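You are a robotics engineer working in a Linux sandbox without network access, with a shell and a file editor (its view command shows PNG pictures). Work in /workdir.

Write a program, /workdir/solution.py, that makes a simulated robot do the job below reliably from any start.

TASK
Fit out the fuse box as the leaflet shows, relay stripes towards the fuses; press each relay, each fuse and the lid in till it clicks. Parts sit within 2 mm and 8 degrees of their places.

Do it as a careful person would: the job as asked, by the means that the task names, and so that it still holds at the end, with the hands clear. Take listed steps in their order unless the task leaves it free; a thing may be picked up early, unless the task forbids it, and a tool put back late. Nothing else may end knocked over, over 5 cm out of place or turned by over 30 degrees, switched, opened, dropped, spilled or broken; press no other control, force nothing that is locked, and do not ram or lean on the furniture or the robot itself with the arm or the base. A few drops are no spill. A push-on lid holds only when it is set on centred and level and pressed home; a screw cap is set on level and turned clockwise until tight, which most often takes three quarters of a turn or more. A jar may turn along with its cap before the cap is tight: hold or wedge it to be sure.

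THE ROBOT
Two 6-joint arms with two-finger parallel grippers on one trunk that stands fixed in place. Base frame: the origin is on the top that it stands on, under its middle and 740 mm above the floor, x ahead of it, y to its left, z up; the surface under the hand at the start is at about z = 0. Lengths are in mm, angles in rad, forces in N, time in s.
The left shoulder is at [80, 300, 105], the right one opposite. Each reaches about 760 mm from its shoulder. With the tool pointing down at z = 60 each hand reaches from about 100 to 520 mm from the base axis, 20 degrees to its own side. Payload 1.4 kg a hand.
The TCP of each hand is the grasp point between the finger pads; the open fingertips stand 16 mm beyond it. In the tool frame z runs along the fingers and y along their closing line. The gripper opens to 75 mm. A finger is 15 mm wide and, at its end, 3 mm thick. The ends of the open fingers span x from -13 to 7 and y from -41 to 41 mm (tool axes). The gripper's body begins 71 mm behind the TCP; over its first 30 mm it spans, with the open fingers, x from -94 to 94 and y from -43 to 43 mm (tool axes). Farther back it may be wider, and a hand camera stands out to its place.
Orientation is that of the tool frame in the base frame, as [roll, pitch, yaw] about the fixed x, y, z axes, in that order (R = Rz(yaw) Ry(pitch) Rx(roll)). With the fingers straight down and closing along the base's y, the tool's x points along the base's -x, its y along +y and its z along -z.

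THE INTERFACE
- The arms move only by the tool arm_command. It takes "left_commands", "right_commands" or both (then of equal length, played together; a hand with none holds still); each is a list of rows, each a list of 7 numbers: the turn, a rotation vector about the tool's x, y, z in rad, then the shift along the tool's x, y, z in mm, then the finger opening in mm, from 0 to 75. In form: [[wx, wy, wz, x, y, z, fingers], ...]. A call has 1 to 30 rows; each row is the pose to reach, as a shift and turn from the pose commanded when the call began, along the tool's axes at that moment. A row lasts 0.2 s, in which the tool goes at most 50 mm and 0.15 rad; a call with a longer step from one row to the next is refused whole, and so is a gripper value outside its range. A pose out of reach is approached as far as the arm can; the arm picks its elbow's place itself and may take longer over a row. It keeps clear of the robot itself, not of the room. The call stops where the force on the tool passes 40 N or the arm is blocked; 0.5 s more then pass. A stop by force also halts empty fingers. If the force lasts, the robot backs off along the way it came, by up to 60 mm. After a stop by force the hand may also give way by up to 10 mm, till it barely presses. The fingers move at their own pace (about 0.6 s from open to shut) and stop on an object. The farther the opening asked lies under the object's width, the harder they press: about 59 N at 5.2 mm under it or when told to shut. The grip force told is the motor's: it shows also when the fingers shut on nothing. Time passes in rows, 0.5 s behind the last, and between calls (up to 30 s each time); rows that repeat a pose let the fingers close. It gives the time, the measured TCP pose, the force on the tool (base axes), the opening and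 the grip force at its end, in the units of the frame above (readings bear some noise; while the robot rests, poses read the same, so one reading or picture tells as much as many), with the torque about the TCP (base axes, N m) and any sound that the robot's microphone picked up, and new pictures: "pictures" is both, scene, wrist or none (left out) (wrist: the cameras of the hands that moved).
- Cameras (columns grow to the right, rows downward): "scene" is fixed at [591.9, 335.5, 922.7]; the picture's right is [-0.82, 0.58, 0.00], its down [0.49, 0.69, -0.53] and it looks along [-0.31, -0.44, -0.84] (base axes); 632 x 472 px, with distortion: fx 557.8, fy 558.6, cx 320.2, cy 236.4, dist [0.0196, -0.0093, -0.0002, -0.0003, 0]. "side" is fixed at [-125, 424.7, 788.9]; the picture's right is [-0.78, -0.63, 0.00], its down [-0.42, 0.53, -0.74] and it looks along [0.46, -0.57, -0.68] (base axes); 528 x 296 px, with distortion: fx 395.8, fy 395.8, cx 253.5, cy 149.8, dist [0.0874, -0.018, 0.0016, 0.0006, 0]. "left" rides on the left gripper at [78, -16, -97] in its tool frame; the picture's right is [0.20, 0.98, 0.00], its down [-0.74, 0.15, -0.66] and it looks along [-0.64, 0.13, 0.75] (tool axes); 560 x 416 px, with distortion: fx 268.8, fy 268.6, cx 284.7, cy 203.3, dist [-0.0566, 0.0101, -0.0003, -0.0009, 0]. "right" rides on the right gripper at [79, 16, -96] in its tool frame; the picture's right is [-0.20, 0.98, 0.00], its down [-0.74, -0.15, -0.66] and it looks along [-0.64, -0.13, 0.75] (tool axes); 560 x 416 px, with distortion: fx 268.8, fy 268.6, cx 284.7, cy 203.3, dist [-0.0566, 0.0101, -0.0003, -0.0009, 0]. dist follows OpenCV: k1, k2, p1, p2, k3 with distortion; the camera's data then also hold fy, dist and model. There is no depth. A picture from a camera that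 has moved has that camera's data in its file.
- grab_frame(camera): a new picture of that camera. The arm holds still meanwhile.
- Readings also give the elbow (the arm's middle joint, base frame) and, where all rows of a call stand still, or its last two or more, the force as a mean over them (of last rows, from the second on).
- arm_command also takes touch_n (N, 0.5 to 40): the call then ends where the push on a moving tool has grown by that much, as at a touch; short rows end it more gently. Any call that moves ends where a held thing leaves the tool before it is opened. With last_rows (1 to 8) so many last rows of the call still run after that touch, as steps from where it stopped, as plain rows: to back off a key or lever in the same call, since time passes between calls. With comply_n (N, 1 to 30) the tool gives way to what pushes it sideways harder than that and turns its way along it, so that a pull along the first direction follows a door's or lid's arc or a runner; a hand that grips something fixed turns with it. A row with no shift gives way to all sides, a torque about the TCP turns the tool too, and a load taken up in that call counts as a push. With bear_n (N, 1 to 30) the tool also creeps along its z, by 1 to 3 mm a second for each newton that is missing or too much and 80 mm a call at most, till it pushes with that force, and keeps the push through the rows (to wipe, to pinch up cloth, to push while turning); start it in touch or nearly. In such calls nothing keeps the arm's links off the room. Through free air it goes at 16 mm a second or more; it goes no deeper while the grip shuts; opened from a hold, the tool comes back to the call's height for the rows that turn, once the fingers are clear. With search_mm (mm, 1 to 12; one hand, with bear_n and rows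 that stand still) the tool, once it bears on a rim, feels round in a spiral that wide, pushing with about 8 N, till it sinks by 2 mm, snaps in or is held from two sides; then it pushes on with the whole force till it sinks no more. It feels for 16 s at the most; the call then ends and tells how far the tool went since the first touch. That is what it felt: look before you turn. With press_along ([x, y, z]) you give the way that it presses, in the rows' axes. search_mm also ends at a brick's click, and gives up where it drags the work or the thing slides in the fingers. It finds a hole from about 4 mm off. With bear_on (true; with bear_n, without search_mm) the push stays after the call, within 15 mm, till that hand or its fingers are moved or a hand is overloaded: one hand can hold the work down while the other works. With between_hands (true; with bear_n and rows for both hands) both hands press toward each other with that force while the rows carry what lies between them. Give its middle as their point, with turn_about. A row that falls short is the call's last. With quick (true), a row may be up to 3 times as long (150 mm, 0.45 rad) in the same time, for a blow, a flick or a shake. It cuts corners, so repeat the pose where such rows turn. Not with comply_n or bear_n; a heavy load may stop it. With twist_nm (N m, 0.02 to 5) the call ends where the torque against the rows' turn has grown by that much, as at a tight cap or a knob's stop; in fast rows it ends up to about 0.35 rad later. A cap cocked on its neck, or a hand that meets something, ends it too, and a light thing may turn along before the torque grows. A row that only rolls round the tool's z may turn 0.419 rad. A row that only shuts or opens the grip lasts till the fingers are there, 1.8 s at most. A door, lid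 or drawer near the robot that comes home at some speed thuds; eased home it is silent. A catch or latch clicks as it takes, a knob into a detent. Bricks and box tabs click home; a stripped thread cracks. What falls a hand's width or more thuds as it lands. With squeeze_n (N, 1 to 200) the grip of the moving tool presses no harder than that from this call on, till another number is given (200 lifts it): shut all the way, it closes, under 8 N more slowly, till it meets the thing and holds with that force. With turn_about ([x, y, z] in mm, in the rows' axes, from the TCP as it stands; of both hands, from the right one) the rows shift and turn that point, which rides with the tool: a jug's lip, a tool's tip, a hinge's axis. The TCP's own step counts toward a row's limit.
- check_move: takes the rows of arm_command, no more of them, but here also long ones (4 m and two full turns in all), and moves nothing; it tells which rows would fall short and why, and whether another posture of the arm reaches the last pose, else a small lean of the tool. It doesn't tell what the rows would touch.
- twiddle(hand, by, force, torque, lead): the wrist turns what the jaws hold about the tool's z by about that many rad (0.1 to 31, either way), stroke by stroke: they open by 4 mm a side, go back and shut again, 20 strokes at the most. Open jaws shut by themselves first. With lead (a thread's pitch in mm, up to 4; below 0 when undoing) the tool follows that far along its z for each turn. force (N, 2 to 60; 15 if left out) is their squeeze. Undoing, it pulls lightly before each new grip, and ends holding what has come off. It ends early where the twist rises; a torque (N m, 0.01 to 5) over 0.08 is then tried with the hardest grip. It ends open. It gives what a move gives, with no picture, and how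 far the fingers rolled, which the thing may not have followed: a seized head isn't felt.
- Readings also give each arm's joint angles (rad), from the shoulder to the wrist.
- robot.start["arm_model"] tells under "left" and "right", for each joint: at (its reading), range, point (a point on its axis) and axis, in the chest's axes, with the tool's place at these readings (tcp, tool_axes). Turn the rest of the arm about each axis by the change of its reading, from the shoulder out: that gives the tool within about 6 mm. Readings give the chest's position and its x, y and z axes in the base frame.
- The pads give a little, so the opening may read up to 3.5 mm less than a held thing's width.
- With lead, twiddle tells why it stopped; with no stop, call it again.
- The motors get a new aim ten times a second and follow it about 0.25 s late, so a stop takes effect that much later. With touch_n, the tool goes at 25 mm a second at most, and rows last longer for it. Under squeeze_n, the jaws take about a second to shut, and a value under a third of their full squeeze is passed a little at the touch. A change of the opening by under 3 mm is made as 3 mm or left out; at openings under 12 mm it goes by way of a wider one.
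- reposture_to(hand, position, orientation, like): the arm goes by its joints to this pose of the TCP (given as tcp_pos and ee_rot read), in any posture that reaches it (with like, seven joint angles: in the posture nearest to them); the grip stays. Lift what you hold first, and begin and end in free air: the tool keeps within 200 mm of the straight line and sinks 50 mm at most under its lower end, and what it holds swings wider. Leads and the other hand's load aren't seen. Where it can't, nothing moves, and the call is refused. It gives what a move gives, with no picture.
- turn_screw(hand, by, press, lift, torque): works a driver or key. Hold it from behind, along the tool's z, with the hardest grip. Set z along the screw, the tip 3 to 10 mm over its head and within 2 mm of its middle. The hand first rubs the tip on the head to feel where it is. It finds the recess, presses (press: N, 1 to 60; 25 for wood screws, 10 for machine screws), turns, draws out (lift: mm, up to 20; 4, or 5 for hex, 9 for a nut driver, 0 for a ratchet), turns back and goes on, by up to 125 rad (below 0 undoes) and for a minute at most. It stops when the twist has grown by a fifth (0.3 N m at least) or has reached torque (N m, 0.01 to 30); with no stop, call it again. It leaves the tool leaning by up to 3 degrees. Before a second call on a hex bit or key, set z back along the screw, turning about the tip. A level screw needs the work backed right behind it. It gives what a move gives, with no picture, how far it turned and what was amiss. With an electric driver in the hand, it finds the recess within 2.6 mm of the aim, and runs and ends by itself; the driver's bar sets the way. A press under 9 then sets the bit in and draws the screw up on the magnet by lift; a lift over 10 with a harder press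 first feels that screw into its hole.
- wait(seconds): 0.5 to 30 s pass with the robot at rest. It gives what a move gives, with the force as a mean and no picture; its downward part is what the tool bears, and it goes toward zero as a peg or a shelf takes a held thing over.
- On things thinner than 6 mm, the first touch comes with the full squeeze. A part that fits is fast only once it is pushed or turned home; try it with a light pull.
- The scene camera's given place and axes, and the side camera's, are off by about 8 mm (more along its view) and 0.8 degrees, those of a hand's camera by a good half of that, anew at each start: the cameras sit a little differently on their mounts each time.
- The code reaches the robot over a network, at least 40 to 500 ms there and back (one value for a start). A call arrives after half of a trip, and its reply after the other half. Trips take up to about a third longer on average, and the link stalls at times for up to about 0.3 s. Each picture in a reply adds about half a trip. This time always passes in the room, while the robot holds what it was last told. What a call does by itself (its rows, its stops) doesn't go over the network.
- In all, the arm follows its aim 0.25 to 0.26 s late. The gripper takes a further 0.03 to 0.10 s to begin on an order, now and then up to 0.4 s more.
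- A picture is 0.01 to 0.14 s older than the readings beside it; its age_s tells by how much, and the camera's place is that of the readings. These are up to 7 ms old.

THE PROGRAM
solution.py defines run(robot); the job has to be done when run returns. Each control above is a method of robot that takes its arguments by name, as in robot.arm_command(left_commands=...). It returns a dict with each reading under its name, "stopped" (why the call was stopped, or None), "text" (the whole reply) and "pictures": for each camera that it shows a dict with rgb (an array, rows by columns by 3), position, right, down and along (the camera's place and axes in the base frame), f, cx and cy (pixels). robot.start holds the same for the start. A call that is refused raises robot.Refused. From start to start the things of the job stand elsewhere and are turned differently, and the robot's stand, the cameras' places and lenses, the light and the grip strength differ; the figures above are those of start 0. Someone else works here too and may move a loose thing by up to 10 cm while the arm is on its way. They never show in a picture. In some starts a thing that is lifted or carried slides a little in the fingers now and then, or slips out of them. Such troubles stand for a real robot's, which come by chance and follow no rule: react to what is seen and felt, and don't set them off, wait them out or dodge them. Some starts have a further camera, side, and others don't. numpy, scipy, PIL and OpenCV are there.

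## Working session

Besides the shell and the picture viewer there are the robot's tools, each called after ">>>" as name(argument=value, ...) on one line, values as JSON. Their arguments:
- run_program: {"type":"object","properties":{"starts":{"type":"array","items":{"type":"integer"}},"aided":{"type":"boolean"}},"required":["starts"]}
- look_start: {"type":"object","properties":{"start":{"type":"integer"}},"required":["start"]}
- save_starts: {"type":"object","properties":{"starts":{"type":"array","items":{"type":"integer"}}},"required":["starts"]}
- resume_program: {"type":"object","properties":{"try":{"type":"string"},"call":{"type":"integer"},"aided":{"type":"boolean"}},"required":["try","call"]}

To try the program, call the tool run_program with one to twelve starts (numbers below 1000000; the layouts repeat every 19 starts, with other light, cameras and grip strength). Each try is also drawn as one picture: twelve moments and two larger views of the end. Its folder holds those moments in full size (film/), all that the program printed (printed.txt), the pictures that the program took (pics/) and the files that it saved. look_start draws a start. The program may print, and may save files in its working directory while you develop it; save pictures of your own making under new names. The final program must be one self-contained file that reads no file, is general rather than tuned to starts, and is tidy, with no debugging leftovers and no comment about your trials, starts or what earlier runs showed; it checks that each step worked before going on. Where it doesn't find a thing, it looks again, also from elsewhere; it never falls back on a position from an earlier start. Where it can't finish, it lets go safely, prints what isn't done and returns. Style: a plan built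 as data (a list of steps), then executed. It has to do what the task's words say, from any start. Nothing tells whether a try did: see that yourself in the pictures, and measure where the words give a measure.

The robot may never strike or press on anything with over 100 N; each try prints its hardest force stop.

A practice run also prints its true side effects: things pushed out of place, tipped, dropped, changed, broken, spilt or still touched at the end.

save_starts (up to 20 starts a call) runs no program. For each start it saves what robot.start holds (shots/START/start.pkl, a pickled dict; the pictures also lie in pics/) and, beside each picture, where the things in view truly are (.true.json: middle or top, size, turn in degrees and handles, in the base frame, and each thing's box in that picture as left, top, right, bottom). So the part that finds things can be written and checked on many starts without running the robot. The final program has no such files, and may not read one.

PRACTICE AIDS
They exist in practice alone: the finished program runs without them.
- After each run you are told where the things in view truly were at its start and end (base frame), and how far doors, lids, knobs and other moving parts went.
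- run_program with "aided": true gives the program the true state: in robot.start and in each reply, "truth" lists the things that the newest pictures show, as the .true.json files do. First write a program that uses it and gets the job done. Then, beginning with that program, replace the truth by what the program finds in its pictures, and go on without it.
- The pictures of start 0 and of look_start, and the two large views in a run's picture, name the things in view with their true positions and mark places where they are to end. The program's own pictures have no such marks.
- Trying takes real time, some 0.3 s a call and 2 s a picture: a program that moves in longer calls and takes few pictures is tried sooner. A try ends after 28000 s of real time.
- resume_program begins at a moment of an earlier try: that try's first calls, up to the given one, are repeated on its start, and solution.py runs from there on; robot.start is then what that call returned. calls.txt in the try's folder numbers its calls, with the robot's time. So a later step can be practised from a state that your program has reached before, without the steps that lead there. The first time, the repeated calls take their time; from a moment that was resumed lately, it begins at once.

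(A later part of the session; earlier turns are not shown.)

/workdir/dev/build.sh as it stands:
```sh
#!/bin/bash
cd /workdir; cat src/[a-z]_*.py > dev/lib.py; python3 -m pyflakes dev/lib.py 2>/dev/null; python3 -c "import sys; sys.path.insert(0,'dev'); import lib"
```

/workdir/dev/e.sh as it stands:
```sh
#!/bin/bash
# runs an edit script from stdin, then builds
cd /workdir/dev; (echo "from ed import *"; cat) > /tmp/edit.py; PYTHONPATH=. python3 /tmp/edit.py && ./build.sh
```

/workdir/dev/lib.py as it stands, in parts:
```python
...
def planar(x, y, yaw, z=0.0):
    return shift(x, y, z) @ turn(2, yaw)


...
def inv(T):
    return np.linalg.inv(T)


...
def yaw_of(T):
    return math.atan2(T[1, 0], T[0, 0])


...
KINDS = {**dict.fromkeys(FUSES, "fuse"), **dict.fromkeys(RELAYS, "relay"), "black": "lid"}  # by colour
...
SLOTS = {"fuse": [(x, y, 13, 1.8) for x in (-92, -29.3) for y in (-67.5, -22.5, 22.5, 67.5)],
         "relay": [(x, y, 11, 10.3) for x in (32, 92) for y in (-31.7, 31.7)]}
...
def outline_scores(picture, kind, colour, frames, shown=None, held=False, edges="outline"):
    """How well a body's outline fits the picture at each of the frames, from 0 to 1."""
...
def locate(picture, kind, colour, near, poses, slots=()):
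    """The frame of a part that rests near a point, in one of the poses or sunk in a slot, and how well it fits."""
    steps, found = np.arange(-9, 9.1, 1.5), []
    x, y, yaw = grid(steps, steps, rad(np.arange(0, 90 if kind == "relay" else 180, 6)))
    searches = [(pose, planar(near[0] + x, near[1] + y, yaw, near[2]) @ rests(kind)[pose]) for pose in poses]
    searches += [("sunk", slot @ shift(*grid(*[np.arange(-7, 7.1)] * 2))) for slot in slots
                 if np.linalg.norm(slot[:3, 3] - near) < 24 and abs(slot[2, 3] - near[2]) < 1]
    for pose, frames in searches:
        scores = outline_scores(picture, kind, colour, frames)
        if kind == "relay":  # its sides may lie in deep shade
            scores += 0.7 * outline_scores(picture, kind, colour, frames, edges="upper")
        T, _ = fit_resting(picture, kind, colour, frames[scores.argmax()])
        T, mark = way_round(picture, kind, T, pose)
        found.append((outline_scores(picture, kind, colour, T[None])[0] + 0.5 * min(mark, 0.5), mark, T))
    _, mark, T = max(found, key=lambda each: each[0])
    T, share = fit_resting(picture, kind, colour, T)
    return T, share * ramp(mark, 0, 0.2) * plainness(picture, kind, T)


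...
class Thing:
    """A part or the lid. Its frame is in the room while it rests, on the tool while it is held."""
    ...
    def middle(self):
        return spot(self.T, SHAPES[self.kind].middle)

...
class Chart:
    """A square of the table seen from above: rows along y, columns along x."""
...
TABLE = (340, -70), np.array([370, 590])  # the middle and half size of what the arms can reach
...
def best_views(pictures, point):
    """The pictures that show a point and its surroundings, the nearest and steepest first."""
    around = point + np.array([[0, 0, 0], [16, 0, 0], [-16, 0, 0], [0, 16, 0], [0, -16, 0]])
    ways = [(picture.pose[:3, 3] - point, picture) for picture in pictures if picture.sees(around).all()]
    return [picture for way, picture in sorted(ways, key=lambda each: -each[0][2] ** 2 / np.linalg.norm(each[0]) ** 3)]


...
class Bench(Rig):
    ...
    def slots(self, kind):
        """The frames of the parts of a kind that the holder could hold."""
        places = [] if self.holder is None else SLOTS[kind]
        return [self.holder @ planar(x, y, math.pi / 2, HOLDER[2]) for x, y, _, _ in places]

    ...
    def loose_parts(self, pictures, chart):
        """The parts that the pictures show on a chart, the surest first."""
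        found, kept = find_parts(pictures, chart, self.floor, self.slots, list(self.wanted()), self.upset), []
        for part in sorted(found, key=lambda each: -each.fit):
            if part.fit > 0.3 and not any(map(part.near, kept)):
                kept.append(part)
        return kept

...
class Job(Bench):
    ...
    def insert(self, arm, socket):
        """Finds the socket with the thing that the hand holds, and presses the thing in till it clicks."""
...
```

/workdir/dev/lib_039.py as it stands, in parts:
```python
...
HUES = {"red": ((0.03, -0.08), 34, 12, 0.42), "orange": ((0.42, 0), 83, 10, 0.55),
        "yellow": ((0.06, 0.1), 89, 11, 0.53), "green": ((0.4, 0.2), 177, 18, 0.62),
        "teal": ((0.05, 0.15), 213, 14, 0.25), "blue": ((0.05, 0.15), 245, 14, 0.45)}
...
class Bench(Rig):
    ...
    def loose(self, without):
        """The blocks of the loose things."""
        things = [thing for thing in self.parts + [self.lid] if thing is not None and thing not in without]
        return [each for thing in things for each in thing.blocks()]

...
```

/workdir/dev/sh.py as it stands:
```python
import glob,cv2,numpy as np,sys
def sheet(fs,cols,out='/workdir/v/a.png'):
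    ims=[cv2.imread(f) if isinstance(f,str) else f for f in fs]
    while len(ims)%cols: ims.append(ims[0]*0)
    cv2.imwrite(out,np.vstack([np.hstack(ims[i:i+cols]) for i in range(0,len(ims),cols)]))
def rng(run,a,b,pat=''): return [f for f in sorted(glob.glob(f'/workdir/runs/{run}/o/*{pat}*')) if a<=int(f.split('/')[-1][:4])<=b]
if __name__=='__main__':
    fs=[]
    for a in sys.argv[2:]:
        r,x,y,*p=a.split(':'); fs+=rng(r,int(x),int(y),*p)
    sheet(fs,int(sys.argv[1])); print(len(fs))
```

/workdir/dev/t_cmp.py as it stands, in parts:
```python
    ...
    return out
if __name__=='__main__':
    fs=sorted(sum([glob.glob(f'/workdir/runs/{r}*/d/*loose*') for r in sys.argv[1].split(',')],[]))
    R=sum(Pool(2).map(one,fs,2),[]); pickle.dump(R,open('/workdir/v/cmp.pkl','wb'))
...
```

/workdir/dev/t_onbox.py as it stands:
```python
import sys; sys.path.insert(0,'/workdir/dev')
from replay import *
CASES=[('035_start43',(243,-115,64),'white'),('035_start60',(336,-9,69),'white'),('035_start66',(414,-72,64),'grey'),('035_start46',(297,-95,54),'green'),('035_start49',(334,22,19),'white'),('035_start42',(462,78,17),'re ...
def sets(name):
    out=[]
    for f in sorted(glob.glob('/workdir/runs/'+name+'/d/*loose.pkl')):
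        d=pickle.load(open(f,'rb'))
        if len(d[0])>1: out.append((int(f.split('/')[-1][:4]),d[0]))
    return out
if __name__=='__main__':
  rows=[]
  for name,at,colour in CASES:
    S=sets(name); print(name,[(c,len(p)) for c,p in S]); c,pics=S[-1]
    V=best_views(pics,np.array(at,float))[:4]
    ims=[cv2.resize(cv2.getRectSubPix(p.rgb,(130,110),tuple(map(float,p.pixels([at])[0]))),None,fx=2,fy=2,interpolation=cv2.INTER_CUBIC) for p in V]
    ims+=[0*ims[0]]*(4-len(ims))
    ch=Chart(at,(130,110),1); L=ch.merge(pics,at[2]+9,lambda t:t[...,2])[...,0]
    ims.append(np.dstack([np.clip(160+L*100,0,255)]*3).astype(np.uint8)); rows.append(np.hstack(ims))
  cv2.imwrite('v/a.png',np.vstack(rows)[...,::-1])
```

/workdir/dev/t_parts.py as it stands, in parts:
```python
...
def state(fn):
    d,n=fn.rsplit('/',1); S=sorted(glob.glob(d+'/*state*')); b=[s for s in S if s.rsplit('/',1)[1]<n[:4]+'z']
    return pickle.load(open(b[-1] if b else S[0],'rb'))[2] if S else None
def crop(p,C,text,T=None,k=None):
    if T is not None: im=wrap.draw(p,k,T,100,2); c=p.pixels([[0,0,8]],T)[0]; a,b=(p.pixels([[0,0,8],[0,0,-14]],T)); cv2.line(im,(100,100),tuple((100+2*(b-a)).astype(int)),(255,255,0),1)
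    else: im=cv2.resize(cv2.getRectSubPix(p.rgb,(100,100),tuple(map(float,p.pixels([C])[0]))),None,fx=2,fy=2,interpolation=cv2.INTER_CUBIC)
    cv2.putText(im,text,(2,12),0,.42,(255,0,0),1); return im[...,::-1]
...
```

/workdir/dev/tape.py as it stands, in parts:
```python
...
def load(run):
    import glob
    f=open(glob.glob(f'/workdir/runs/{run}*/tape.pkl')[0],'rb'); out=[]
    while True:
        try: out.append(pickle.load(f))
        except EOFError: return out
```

View /workdir/v/a.png

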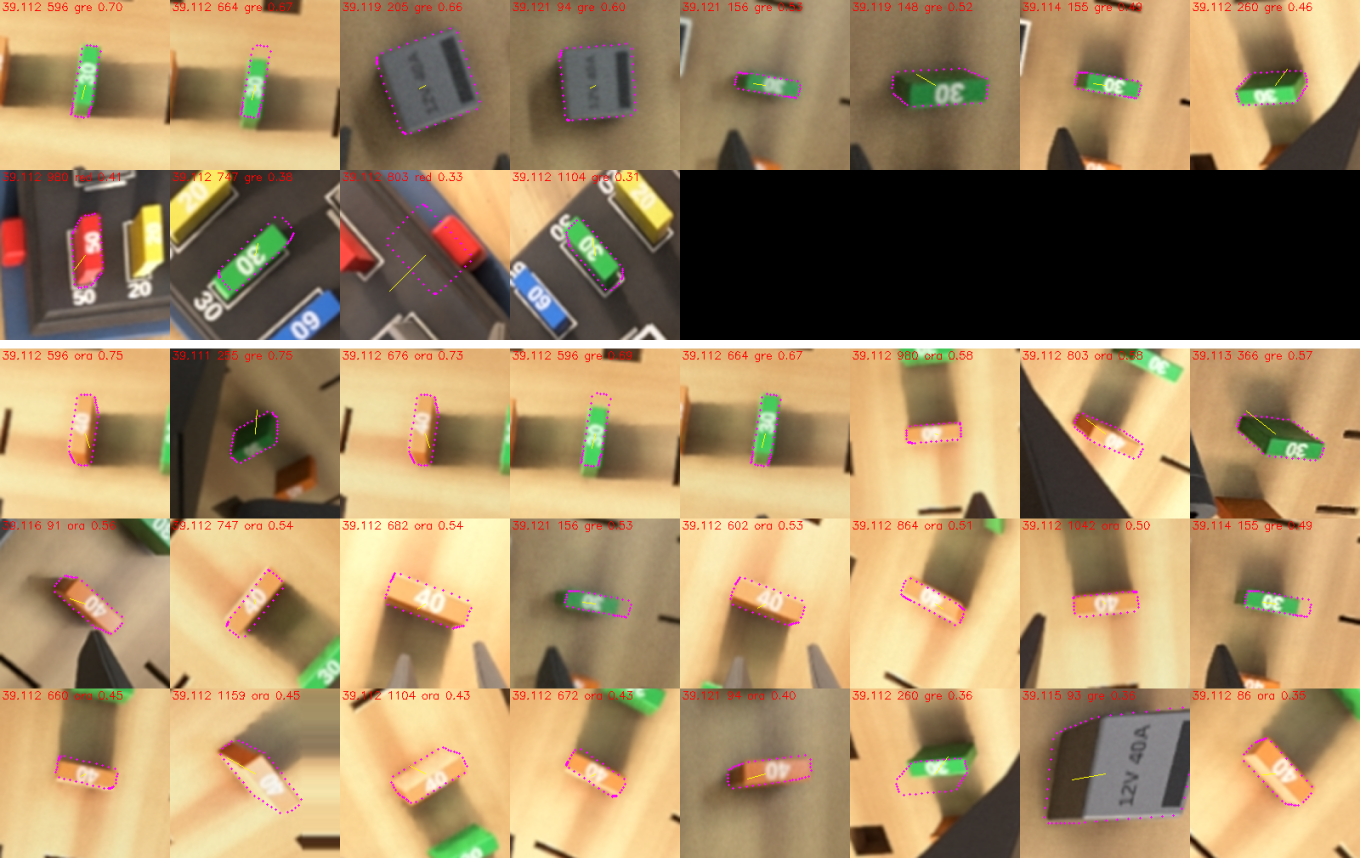

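```bash
cd /workdir; cat > dev/t_or8.py <<'EOF'
import sys; sys.path.insert(0,'/workdir/dev')
from t_onbox import *
from t_parts import state,crop
np.set_printoptions(precision=2,suppress=True,linewidth=200)
for name,c,col in (('039_start119',205,'grey'),('039_start121',94,'grey'),('039_start121',156,'green'),('039_start114',155,'green'),('039_start112',596,'green'),('039_start119',148,'green'),('039_start112',260,'green')):
    fn='/workdir/runs/%s/d/%04d_loose.pkl'%(name,c); pics,corner,found,holder,box,truth=pickle.load(open(fn,'rb'))
    job=state(fn); job.upset=False; job.holder=holder
    old=[Thing(*f) for f in found if f[0]==col]; new=[p for p in job.loose_parts(pics,Chart(corner+139,140,2)) if p.kind==KINDS[col]]
    def s(p):
        S=min(job.slots(p.kind),key=lambda S:np.linalg.norm(S[:3,3]-p.T[:3,3])); D=inv(S)@p.T
        return '%s %.2f %s yaw %.0f up %.0f'%(p.colour,p.fit,D[:3,3],math.degrees(yaw_of(D)),p.T[2,2])
    print(name,c,'\n  old',[s(p) for p in old],'\n  new',[s(p) for p in new if p.colour==col or col=='grey'])
EOF
python3 dev/t_or8.py
```

```text
039_start119 205 
  old ['grey 0.66 [-0.68  0.17  0.  ] yaw 180 up 1'] 
  new ['teal 0.88 [-11.55 -75.82  -6.  ] yaw 14 up 0']
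039_start121 94 
  old ['grey 0.72 [  1.58 -69.8   -6.  ] yaw -152 up 0', 'grey 0.60 [-1.73  0.31 -0.  ] yaw -180 up 1'] 
  new ['white 0.82 [-2.18  0.97  0.  ] yaw 179 up 1', 'grey 0.72 [  1.58 -69.8   -6.  ] yaw -152 up 0', 'teal 0.68 [93.18  3.14 -6.  ] yaw -6 up 0']
039_start121 156 
  old ['green 0.53 [-2.46  0.88 -0.  ] yaw 2 up 1'] 
  new ['green 0.53 [-2.76  7.51 -0.  ] yaw 0 up 1']
039_start114 155 
  old ['green 0.80 [   5.66 -176.66  -15.7 ] yaw 163 up -0', 'green 0.49 [-0.89  1.   -0.  ] yaw 1 up 1'] 
  new ['green 0.80 [   5.66 -176.66  -15.7 ] yaw 163 up -0', 'green 0.49 [-1.07  7.5  -0.  ] yaw 0 up 1']
039_start112 596 
  old ['green 0.70 [-0.79  1.67 -0.  ] yaw -2 up 1'] 
  new ['green 0.69 [-1.14 -5.22  0.  ] yaw -2 up 1']
039_start119 148 
  old ['green 0.52 [-0.41  0.51 -0.  ] yaw -2 up 1'] 
  new ['green 0.32 [4.06 7.81 0.  ] yaw 4 up 1']
039_start112 260 
  old ['green 0.46 [-2.67  2.37  0.  ] yaw -2 up 1'] 
  new ['green 0.36 [ 6.62 -5.99  0.  ] yaw 0 up 1']
```

```bash
cd /workdir; cat > dev/t_or9.py <<'EOF'
import sys; sys.path.insert(0,'/workdir/dev')
from t_onbox import *
np.set_printoptions(precision=1,suppress=True,linewidth=200)
E=[]
for fn in sorted(glob.glob('/workdir/runs/03[3-9]*/d/*loose*')):
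    pics,corner,found,holder,box,truth=pickle.load(open(fn,'rb'))
    for p in [Thing(*f) for f in found]:
        if p.sunk and p.fit>0.6 and holder is not None:
            S=min([holder@planar(x,y,math.pi/2,20) for x,y,_,_ in SLOTS[p.kind]],key=lambda S:np.linalg.norm(S[:3,3]-p.T[:3,3]))
            E.append((p.kind=='fuse',len(pics)>1,*abs((inv(S)@p.T)[:2,3])))
E=np.array(E)
for k in (0,1):
    for m in (0,1):
        e=E[(E[:,0]==k)&(E[:,1]==m)][:,2:]; print(k,m,len(e),np.percentile(e,[50,90,97,100],axis=0).T.tolist())
EOF
python3 dev/t_or9.py | sed 's/\([0-9]\.[0-9]\)[0-9]*/\1/g'
dev/e.sh <<'EOF'
sub('c_thing','np.arange(-7, 7.1)] * 2))) for slot','np.arange(-4, 4.1)] * 2))) for slot')
EOF
python3 dev/t_or8.py
```

```text
0 0 122 [[1.2, 2.2, 3.2, 3.8], [0.7, 1.6, 2.1, 2.4]]
0 1 110 [[0.6, 2.1, 2.6, 2.9], [0.7, 1.8, 2.1, 2.9]]
1 0 316 [[1.1, 2.0, 2.7, 3.3], [1.2, 2.7, 3.8, 7.6]]
1 1 228 [[0.6, 1.5, 2.1, 3.1], [1.2, 2.6, 3.4, 4.7]]
039_start119 205 
  old ['grey 0.66 [-0.68  0.17  0.  ] yaw 180 up 1'] 
  new ['teal 0.88 [-11.55 -75.82  -6.  ] yaw 14 up 0']
039_start121 94 
  old ['grey 0.72 [  1.58 -69.8   -6.  ] yaw -152 up 0', 'grey 0.60 [-1.73  0.31 -0.  ] yaw -180 up 1'] 
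  new ['white 0.82 [-2.18  0.97  0.  ] yaw 179 up 1', 'grey 0.72 [  1.58 -69.8   -6.  ] yaw -152 up 0', 'teal 0.68 [93.18  3.14 -6.  ] yaw -6 up 0']
039_start121 156 
  old ['green 0.53 [-2.46  0.88 -0.  ] yaw 2 up 1'] 
  new ['green 0.53 [-2.47  0.9  -0.  ] yaw 2 up 1']
039_start114 155 
  old ['green 0.80 [   5.66 -176.66  -15.7 ] yaw 163 up -0', 'green 0.49 [-0.89  1.   -0.  ] yaw 1 up 1'] 
  new ['green 0.80 [   5.66 -176.66  -15.7 ] yaw 163 up -0', 'green 0.49 [-0.88  1.01 -0.  ] yaw 1 up 1']
039_start112 596 
  old ['green 0.70 [-0.79  1.67 -0.  ] yaw -2 up 1'] 
  new ['green 0.69 [-1.14 -5.22  0.  ] yaw -2 up 1']
039_start119 148 
  old ['green 0.52 [-0.41  0.51 -0.  ] yaw -2 up 1'] 
  new ['green 0.52 [-0.38  0.49 -0.  ] yaw -1 up 1']
039_start112 260 
  old ['green 0.46 [-2.67  2.37  0.  ] yaw -2 up 1'] 
  new ['green 0.36 [ 6.62 -5.99  0.  ] yaw 0 up 1']
```

```bash
cd /workdir; cat > dev/t_or10.py <<'EOF'
import sys; sys.path.insert(0,'/workdir/dev')
from t_onbox import *
from t_parts import state,crop
import sh
np.set_printoptions(precision=2,suppress=True,linewidth=200); ims=[]
for name,c,col in (('039_start119',205,'grey'),('039_start121',94,'grey'),('039_start112',260,'green')):
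    fn='/workdir/runs/%s/d/%04d_loose.pkl'%(name,c); pics,corner,found,holder,box,truth=pickle.load(open(fn,'rb'))
    job=state(fn); job.upset=False; job.holder=holder; P=[Thing(*f) for f in found if f[0]==col and Thing(*f).sunk][0]
    lo,wr=lib.locate,lib.way_round; on=[0]
    def spy(picture,kind,colour,near,*a):
        on[0]=np.hypot(*(near-P.middle)[:2])<30 and colour==col
        T,s=lo(picture,kind,colour,near,*a)
        if on[0]: print(name,'near',near-P.T[:3,3],'share',s)
        return T,s
    def spy2(picture,kind,T,pose):
        T,m=wr(picture,kind,T,pose)
        if on[0]: sc=outline_scores(picture,kind,col,T[None])[0]; ims.append(crop(picture,0,'%s m%.2f s%.2f'%(pose,m,sc),T,kind))
        return T,m
    lib.locate,lib.way_round=spy,spy2; job.loose_parts(pics,Chart(corner+139,140,2)); lib.locate,lib.way_round=lo,wr
sh.sheet(ims,8,'v/a.png')
EOF
python3 dev/t_or10.py
```

```text
039_start119 near [ 4.61  3.35 -0.  ] share 0.0
039_start119 near [-11.39  -8.65  -0.  ] share 0.0
039_start121 near [4.26 3.08 0.  ] share 0.0010717773736967377
039_start121 near [-11.74  -8.92   0.  ] share 0.0
039_start112 near [-5.36  0.72 -0.  ] share 0.3645701104490737
039_start112 near [14.64  0.72 -0.  ] share 0.3645701104490737
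```

View /workdir/v/a.png

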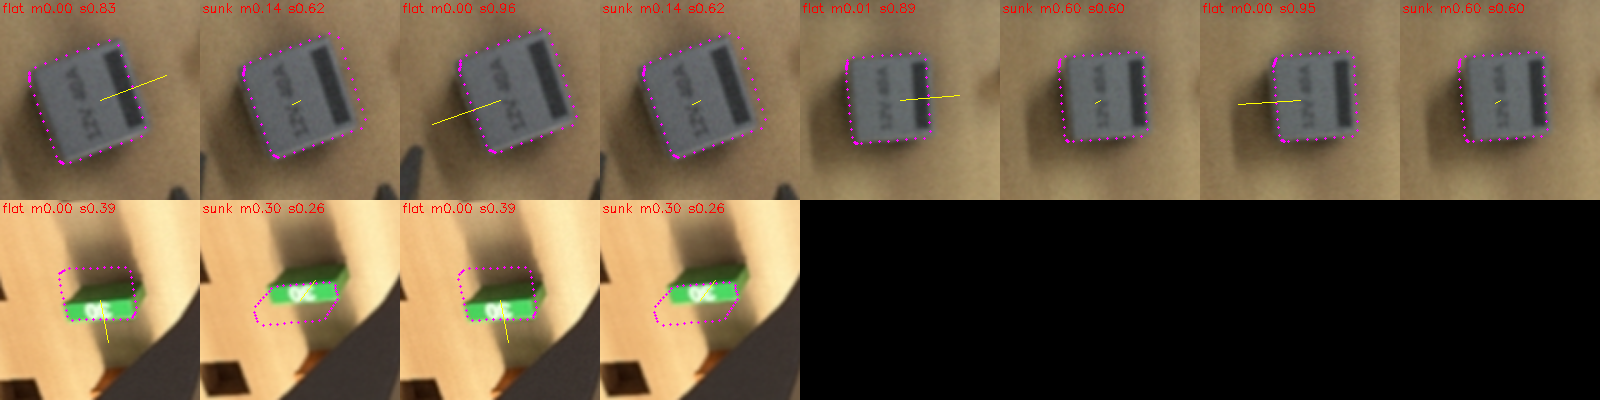

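```bash
cd /workdir; cat > dev/t_sunk.py <<'EOF'
"""standing parts: old locate against variants"""
import sys,pickle,glob,time,inspect as I; sys.path.insert(0,'/workdir/dev')
from lib import *
import lib,wrap,sh,lib_039
from multiprocessing import Pool
src=I.getsource(lib.locate); V={}
for name,subs in {'r4':[],'r2':[('(-4, 4.1)','(-2, 2.1)')],'r3':[('(-4, 4.1)','(-3, 3.1)')],
   'r2m':[('(-4, 4.1)','(-2, 2.1)'),('0.5 * min(mark, 0.5)','np.interp(mark, [0, 0.15, 0.5], [0, 0.35, 0.55])')],
   'r3m':[('(-4, 4.1)','(-3, 3.1)'),('0.5 * min(mark, 0.5)','np.interp(mark, [0, 0.15, 0.5], [0, 0.35, 0.55])')]}.items():
    s=src
    for a,b in subs: assert a in s; s=s.replace(a,b)
    g=dict(vars(lib)); exec(s,g); V[name]=g['locate']
def one(fn):
    pics,corner,found,holder,box,truth=pickle.load(open(fn,'rb')); out=[]
    if holder is None or not truth or len(pics)>1: return out
    p=pics[0]; rng=np.random.default_rng(0)
    for t in truth:
        c,k=(t['name'].split()+[''])[:2]
        if k not in('fuse','relay') or t['name'].count(' ')>1 or not 20<t['centre'][2]<35: continue
        slots=[holder@planar(x,y,math.pi/2,20) for x,y,_,_ in SLOTS[k]]; S=min(slots,key=lambda S:np.hypot(*(S[:2,3]-t['centre'][:2])))
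        if np.hypot(*(S[:2,3]-t['centre'][:2]))>12 or np.abs(S[:2,3]-corner-140).max()>70 or not best_views(pics,S[:3,3]+[0,0,18]): continue
        near=S[:3,3]+np.r_[rng.normal(0,4,2),0]; row=[]
        for f in [lambda:lib_039.locate(p,k,c,near,('flat','sunk'))]+[lambda v=v:v(p,k,c,near,['flat'],slots) for v in V.values()]:
            T,s=f(); row.append((s*(T[2,2]>.7),np.hypot(*(T-S)[:2,3])))
        out.append((k=='fuse',row))
    return out
if __name__=='__main__':
    fs=sorted(sum([glob.glob(f'/workdir/runs/{r}*/d/*loose*') for r in sys.argv[1].split(',')],[]))
    R=sum(Pool(2).map(one,fs,2),[])
    for k in (0,1):
        A=np.array([r[1] for r in R if r[0]==k]); print('fuse' if k else 'relay',len(A))
        for i,n in enumerate(['old']+list(V)):
            s,d=A[:,i].T; print('  ',n,'<.3',(s<.3).sum(),'<.45',(s<.45).sum(),'mean %.3f'%s.mean(),'good but >4.5 off',((s>.45)&(d>4.5)).sum())
EOF
time python3 dev/t_sunk.py 034,035,037,039
```

```text
relay 111
   old <.3 2 <.45 5 mean 0.784 good but >4.5 off 0
   r4 <.3 4 <.45 7 mean 0.774 good but >4.5 off 0
   r2 <.3 4 <.45 7 mean 0.774 good but >4.5 off 0
   r3 <.3 4 <.45 7 mean 0.774 good but >4.5 off 0
   r2m <.3 1 <.45 5 mean 0.790 good but >4.5 off 0
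   r3m <.3 1 <.45 5 mean 0.790 good but >4.5 off 0
fuse 255
   old <.3 10 <.45 23 mean 0.675 good but >4.5 off 9
   r4 <.3 2 <.45 12 mean 0.699 good but >4.5 off 3
   r2 <.3 2 <.45 9 mean 0.702 good but >4.5 off 1
   r3 <.3 2 <.45 11 mean 0.700 good but >4.5 off 2
   r2m <.3 2 <.45 9 mean 0.702 good but >4.5 off 1
   r3m <.3 2 <.45 11 mean 0.700 good but >4.5 off 2
real	4m35.587s
user	8m44.198s
sys	0m10.702s
```

```bash
cd /workdir; dev/e.sh <<'EOF'
sub('c_thing','np.arange(-4, 4.1)] * 2))) for slot','np.arange(-2, 2.1)] * 2))) for slot')
sub('c_thing','''        found.append((outline_scores(picture, kind, colour, T[None])[0] + 0.5 * min(mark, 0.5), mark, T))
''','''        bonus = np.interp(mark, [0, 0.15, 0.5], [0, 0.35, 0.55])
        found.append((outline_scores(picture, kind, colour, T[None])[0] + bonus, mark, T))
''')
sub('i_bench','''        for part in sorted(found, key=lambda each: -each.fit):
            if part.fit > 0.3 and not any(map(part.near, kept)):
''','''        for part in sorted(found, key=lambda each: -each.fit):
            seated = [Thing(each.colour, self.box @ each.T) for each in self.seated if each.colour == part.colour]
            if part.fit > 0.3 and not any(map(part.near, kept)) and not any(part.near(each, 25) for each in seated):
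''')
EOF
awk 'length>120' dev/lib.py; cat solution.py; python3 - <<'EOF'
import sys; sys.path.insert(0,'/workdir/dev')
from t_onbox import *
from t_parts import state
import time
for name,at,colour in CASES+[('039_start112',(324,212,31),'orange')]:
    for c,pics in sets(name)[-1:]:
        job=state(glob.glob('/workdir/runs/%s/d/%04d_loose.pkl'%(name,c))[0]); job.upset=True; t=time.process_time()
        print(name,c,colour,at,[(p.colour,p.middle.round().tolist(),round(float(p.fit),2)) for p in job.loose_parts(pics,Chart(*TABLE,2)) if p.middle[2]>50 or np.linalg.norm(p.middle-at)<30],round(time.process_time()-t))
EOF
```

```text
import sys
sys.path.insert(0,'/workdir/dev')
import wrap
def run(robot): wrap.main(robot,tries=5)
035_start43 601 white (243, -115, 64) [('white', [246.0, -109.0, 64.0], 0.76), ('white', [181.0, -297.0, 74.0], 0.42)] 48
035_start60 702 white (336, -9, 69) [('white', [334.0, -10.0, 74.0], 0.68), ('grey', [351.0, 79.0, 63.0], 0.38)] 45
035_start66 843 grey (414, -72, 64) [('grey', [418.0, -73.0, 63.0], 0.37)] 43
035_start46 399 green (297, -95, 54) [] 29
035_start49 258 white (334, 22, 19) [('white', [331.0, 22.0, 13.0], 0.63), ('grey', [319.0, -163.0, 63.0], 0.38)] 34
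035_start42 965 red (462, 78, 17) [('red', [464.0, 80.0, 11.0], 0.37)] 8
039_start112 1159 orange (324, 212, 31) [('orange', [324.0, 211.0, 31.0], 0.36)] 23
```

```bash
cd /workdir; cat > /tmp/ob.py <<'EOF'
import sys; sys.path.insert(0,'/workdir/dev')
if sys.argv[1]=='old':
    import importlib.util as U; sp=U.spec_from_file_location('lib','/workdir/dev/lib_039.py'); m=U.module_from_spec(sp); sys.modules['lib']=m; sp.loader.exec_module(m)
from t_onbox import *
from t_parts import state
import time
for name,at,colour in CASES[int(sys.argv[2])::2]:
    for c,pics in sets(name)[-2:]:
        job=state(glob.glob('/workdir/runs/%s/d/%04d_loose.pkl'%(name,c))[0]); job.upset=True; t=time.process_time()
        print(sys.argv[1],name,c,colour,at,[(p.colour,p.middle.round().tolist(),round(float(p.fit),2)) for p in job.loose_parts(pics,Chart(*TABLE,2)) if p.middle[2]>50 or np.linalg.norm(p.middle-at)<30],round(time.process_time()-t))
EOF
(python3 /tmp/ob.py old 0; python3 /tmp/ob.py new 1) > /tmp/o1 & (python3 /tmp/ob.py old 1; python3 /tmp/ob.py new 0) > /tmp/o2; wait; cat /tmp/o1 /tmp/o2 | sort -k2,3 -s
```

```text
new 035_start42 710 red (462, 78, 17) [('yellow', [346.0, -23.0, 54.0], 0.92)] 12
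old 035_start42 710 red (462, 78, 17) [('yellow', [346.0, -23.0, 54.0], 0.92), ('red', [283.0, 18.0, 61.0], 0.52)] 16
new 035_start42 965 red (462, 78, 17) [('red', [464.0, 80.0, 11.0], 0.37)] 7
old 035_start42 965 red (462, 78, 17) [('red', [464.0, 80.0, 11.0], 0.37)] 8
old 035_start43 544 white (243, -115, 64) [('white', [247.0, -109.0, 64.0], 0.64)] 31
new 035_start43 544 white (243, -115, 64) [('white', [247.0, -109.0, 64.0], 0.64), ('blue', [303.0, -71.0, 73.0], 0.39)] 39
old 035_start43 601 white (243, -115, 64) [('white', [246.0, -109.0, 64.0], 0.76), ('white', [181.0, -297.0, 74.0], 0.42)] 33
new 035_start43 601 white (243, -115, 64) [('white', [246.0, -109.0, 64.0], 0.76), ('white', [181.0, -297.0, 74.0], 0.42)] 50
new 035_start46 264 green (297, -95, 54) [] 26
old 035_start46 264 green (297, -95, 54) [] 26
new 035_start46 399 green (297, -95, 54) [] 24
old 035_start46 399 green (297, -95, 54) [] 19
old 035_start49 258 white (334, 22, 19) [('white', [331.0, 22.0, 13.0], 0.63), ('grey', [319.0, -163.0, 63.0], 0.38)] 34
new 035_start49 258 white (334, 22, 19) [('white', [331.0, 22.0, 13.0], 0.63), ('grey', [319.0, -163.0, 63.0], 0.38)] 29
old 035_start49 89 white (334, 22, 19) [] 33
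new 035_start49 89 white (334, 22, 19) [] 26
new 035_start60 647 white (336, -9, 69) [('grey', [270.0, -156.0, 63.0], 0.38)] 43
old 035_start60 647 white (336, -9, 69) [('grey', [270.0, -156.0, 63.0], 0.38)] 34
new 035_start60 702 white (336, -9, 69) [('white', [334.0, -10.0, 74.0], 0.68), ('grey', [351.0, 79.0, 63.0], 0.38)] 50
old 035_start60 702 white (336, -9, 69) [('white', [334.0, -10.0, 74.0], 0.68), ('grey', [351.0, 79.0, 63.0], 0.38)] 35
old 035_start66 783 grey (414, -72, 64) [('grey', [414.0, -70.0, 74.0], 0.33), ('grey', [252.0, -154.0, 63.0], 0.31)] 30
new 035_start66 783 grey (414, -72, 64) [('grey', [414.0, -70.0, 74.0], 0.33), ('grey', [252.0, -154.0, 63.0], 0.31)] 43
old 035_start66 843 grey (414, -72, 64) [('grey', [418.0, -73.0, 63.0], 0.37)] 29
new 035_start66 843 grey (414, -72, 64) [('grey', [418.0, -73.0, 63.0], 0.37)] 43
```

```bash
cd /workdir; dev/build.sh; python3 -c "import sys; sys.path.insert(0,'dev'); import lib, wrap; print(lib.HUES['orange'])"; cat solution.py; pgrep -fa "python3" | head
```

```text
((0.15, 0.2), 65, 14, 0.4)
import sys
sys.path.insert(0,'/workdir/dev')
import wrap
def run(robot): wrap.main(robot,tries=5)
```

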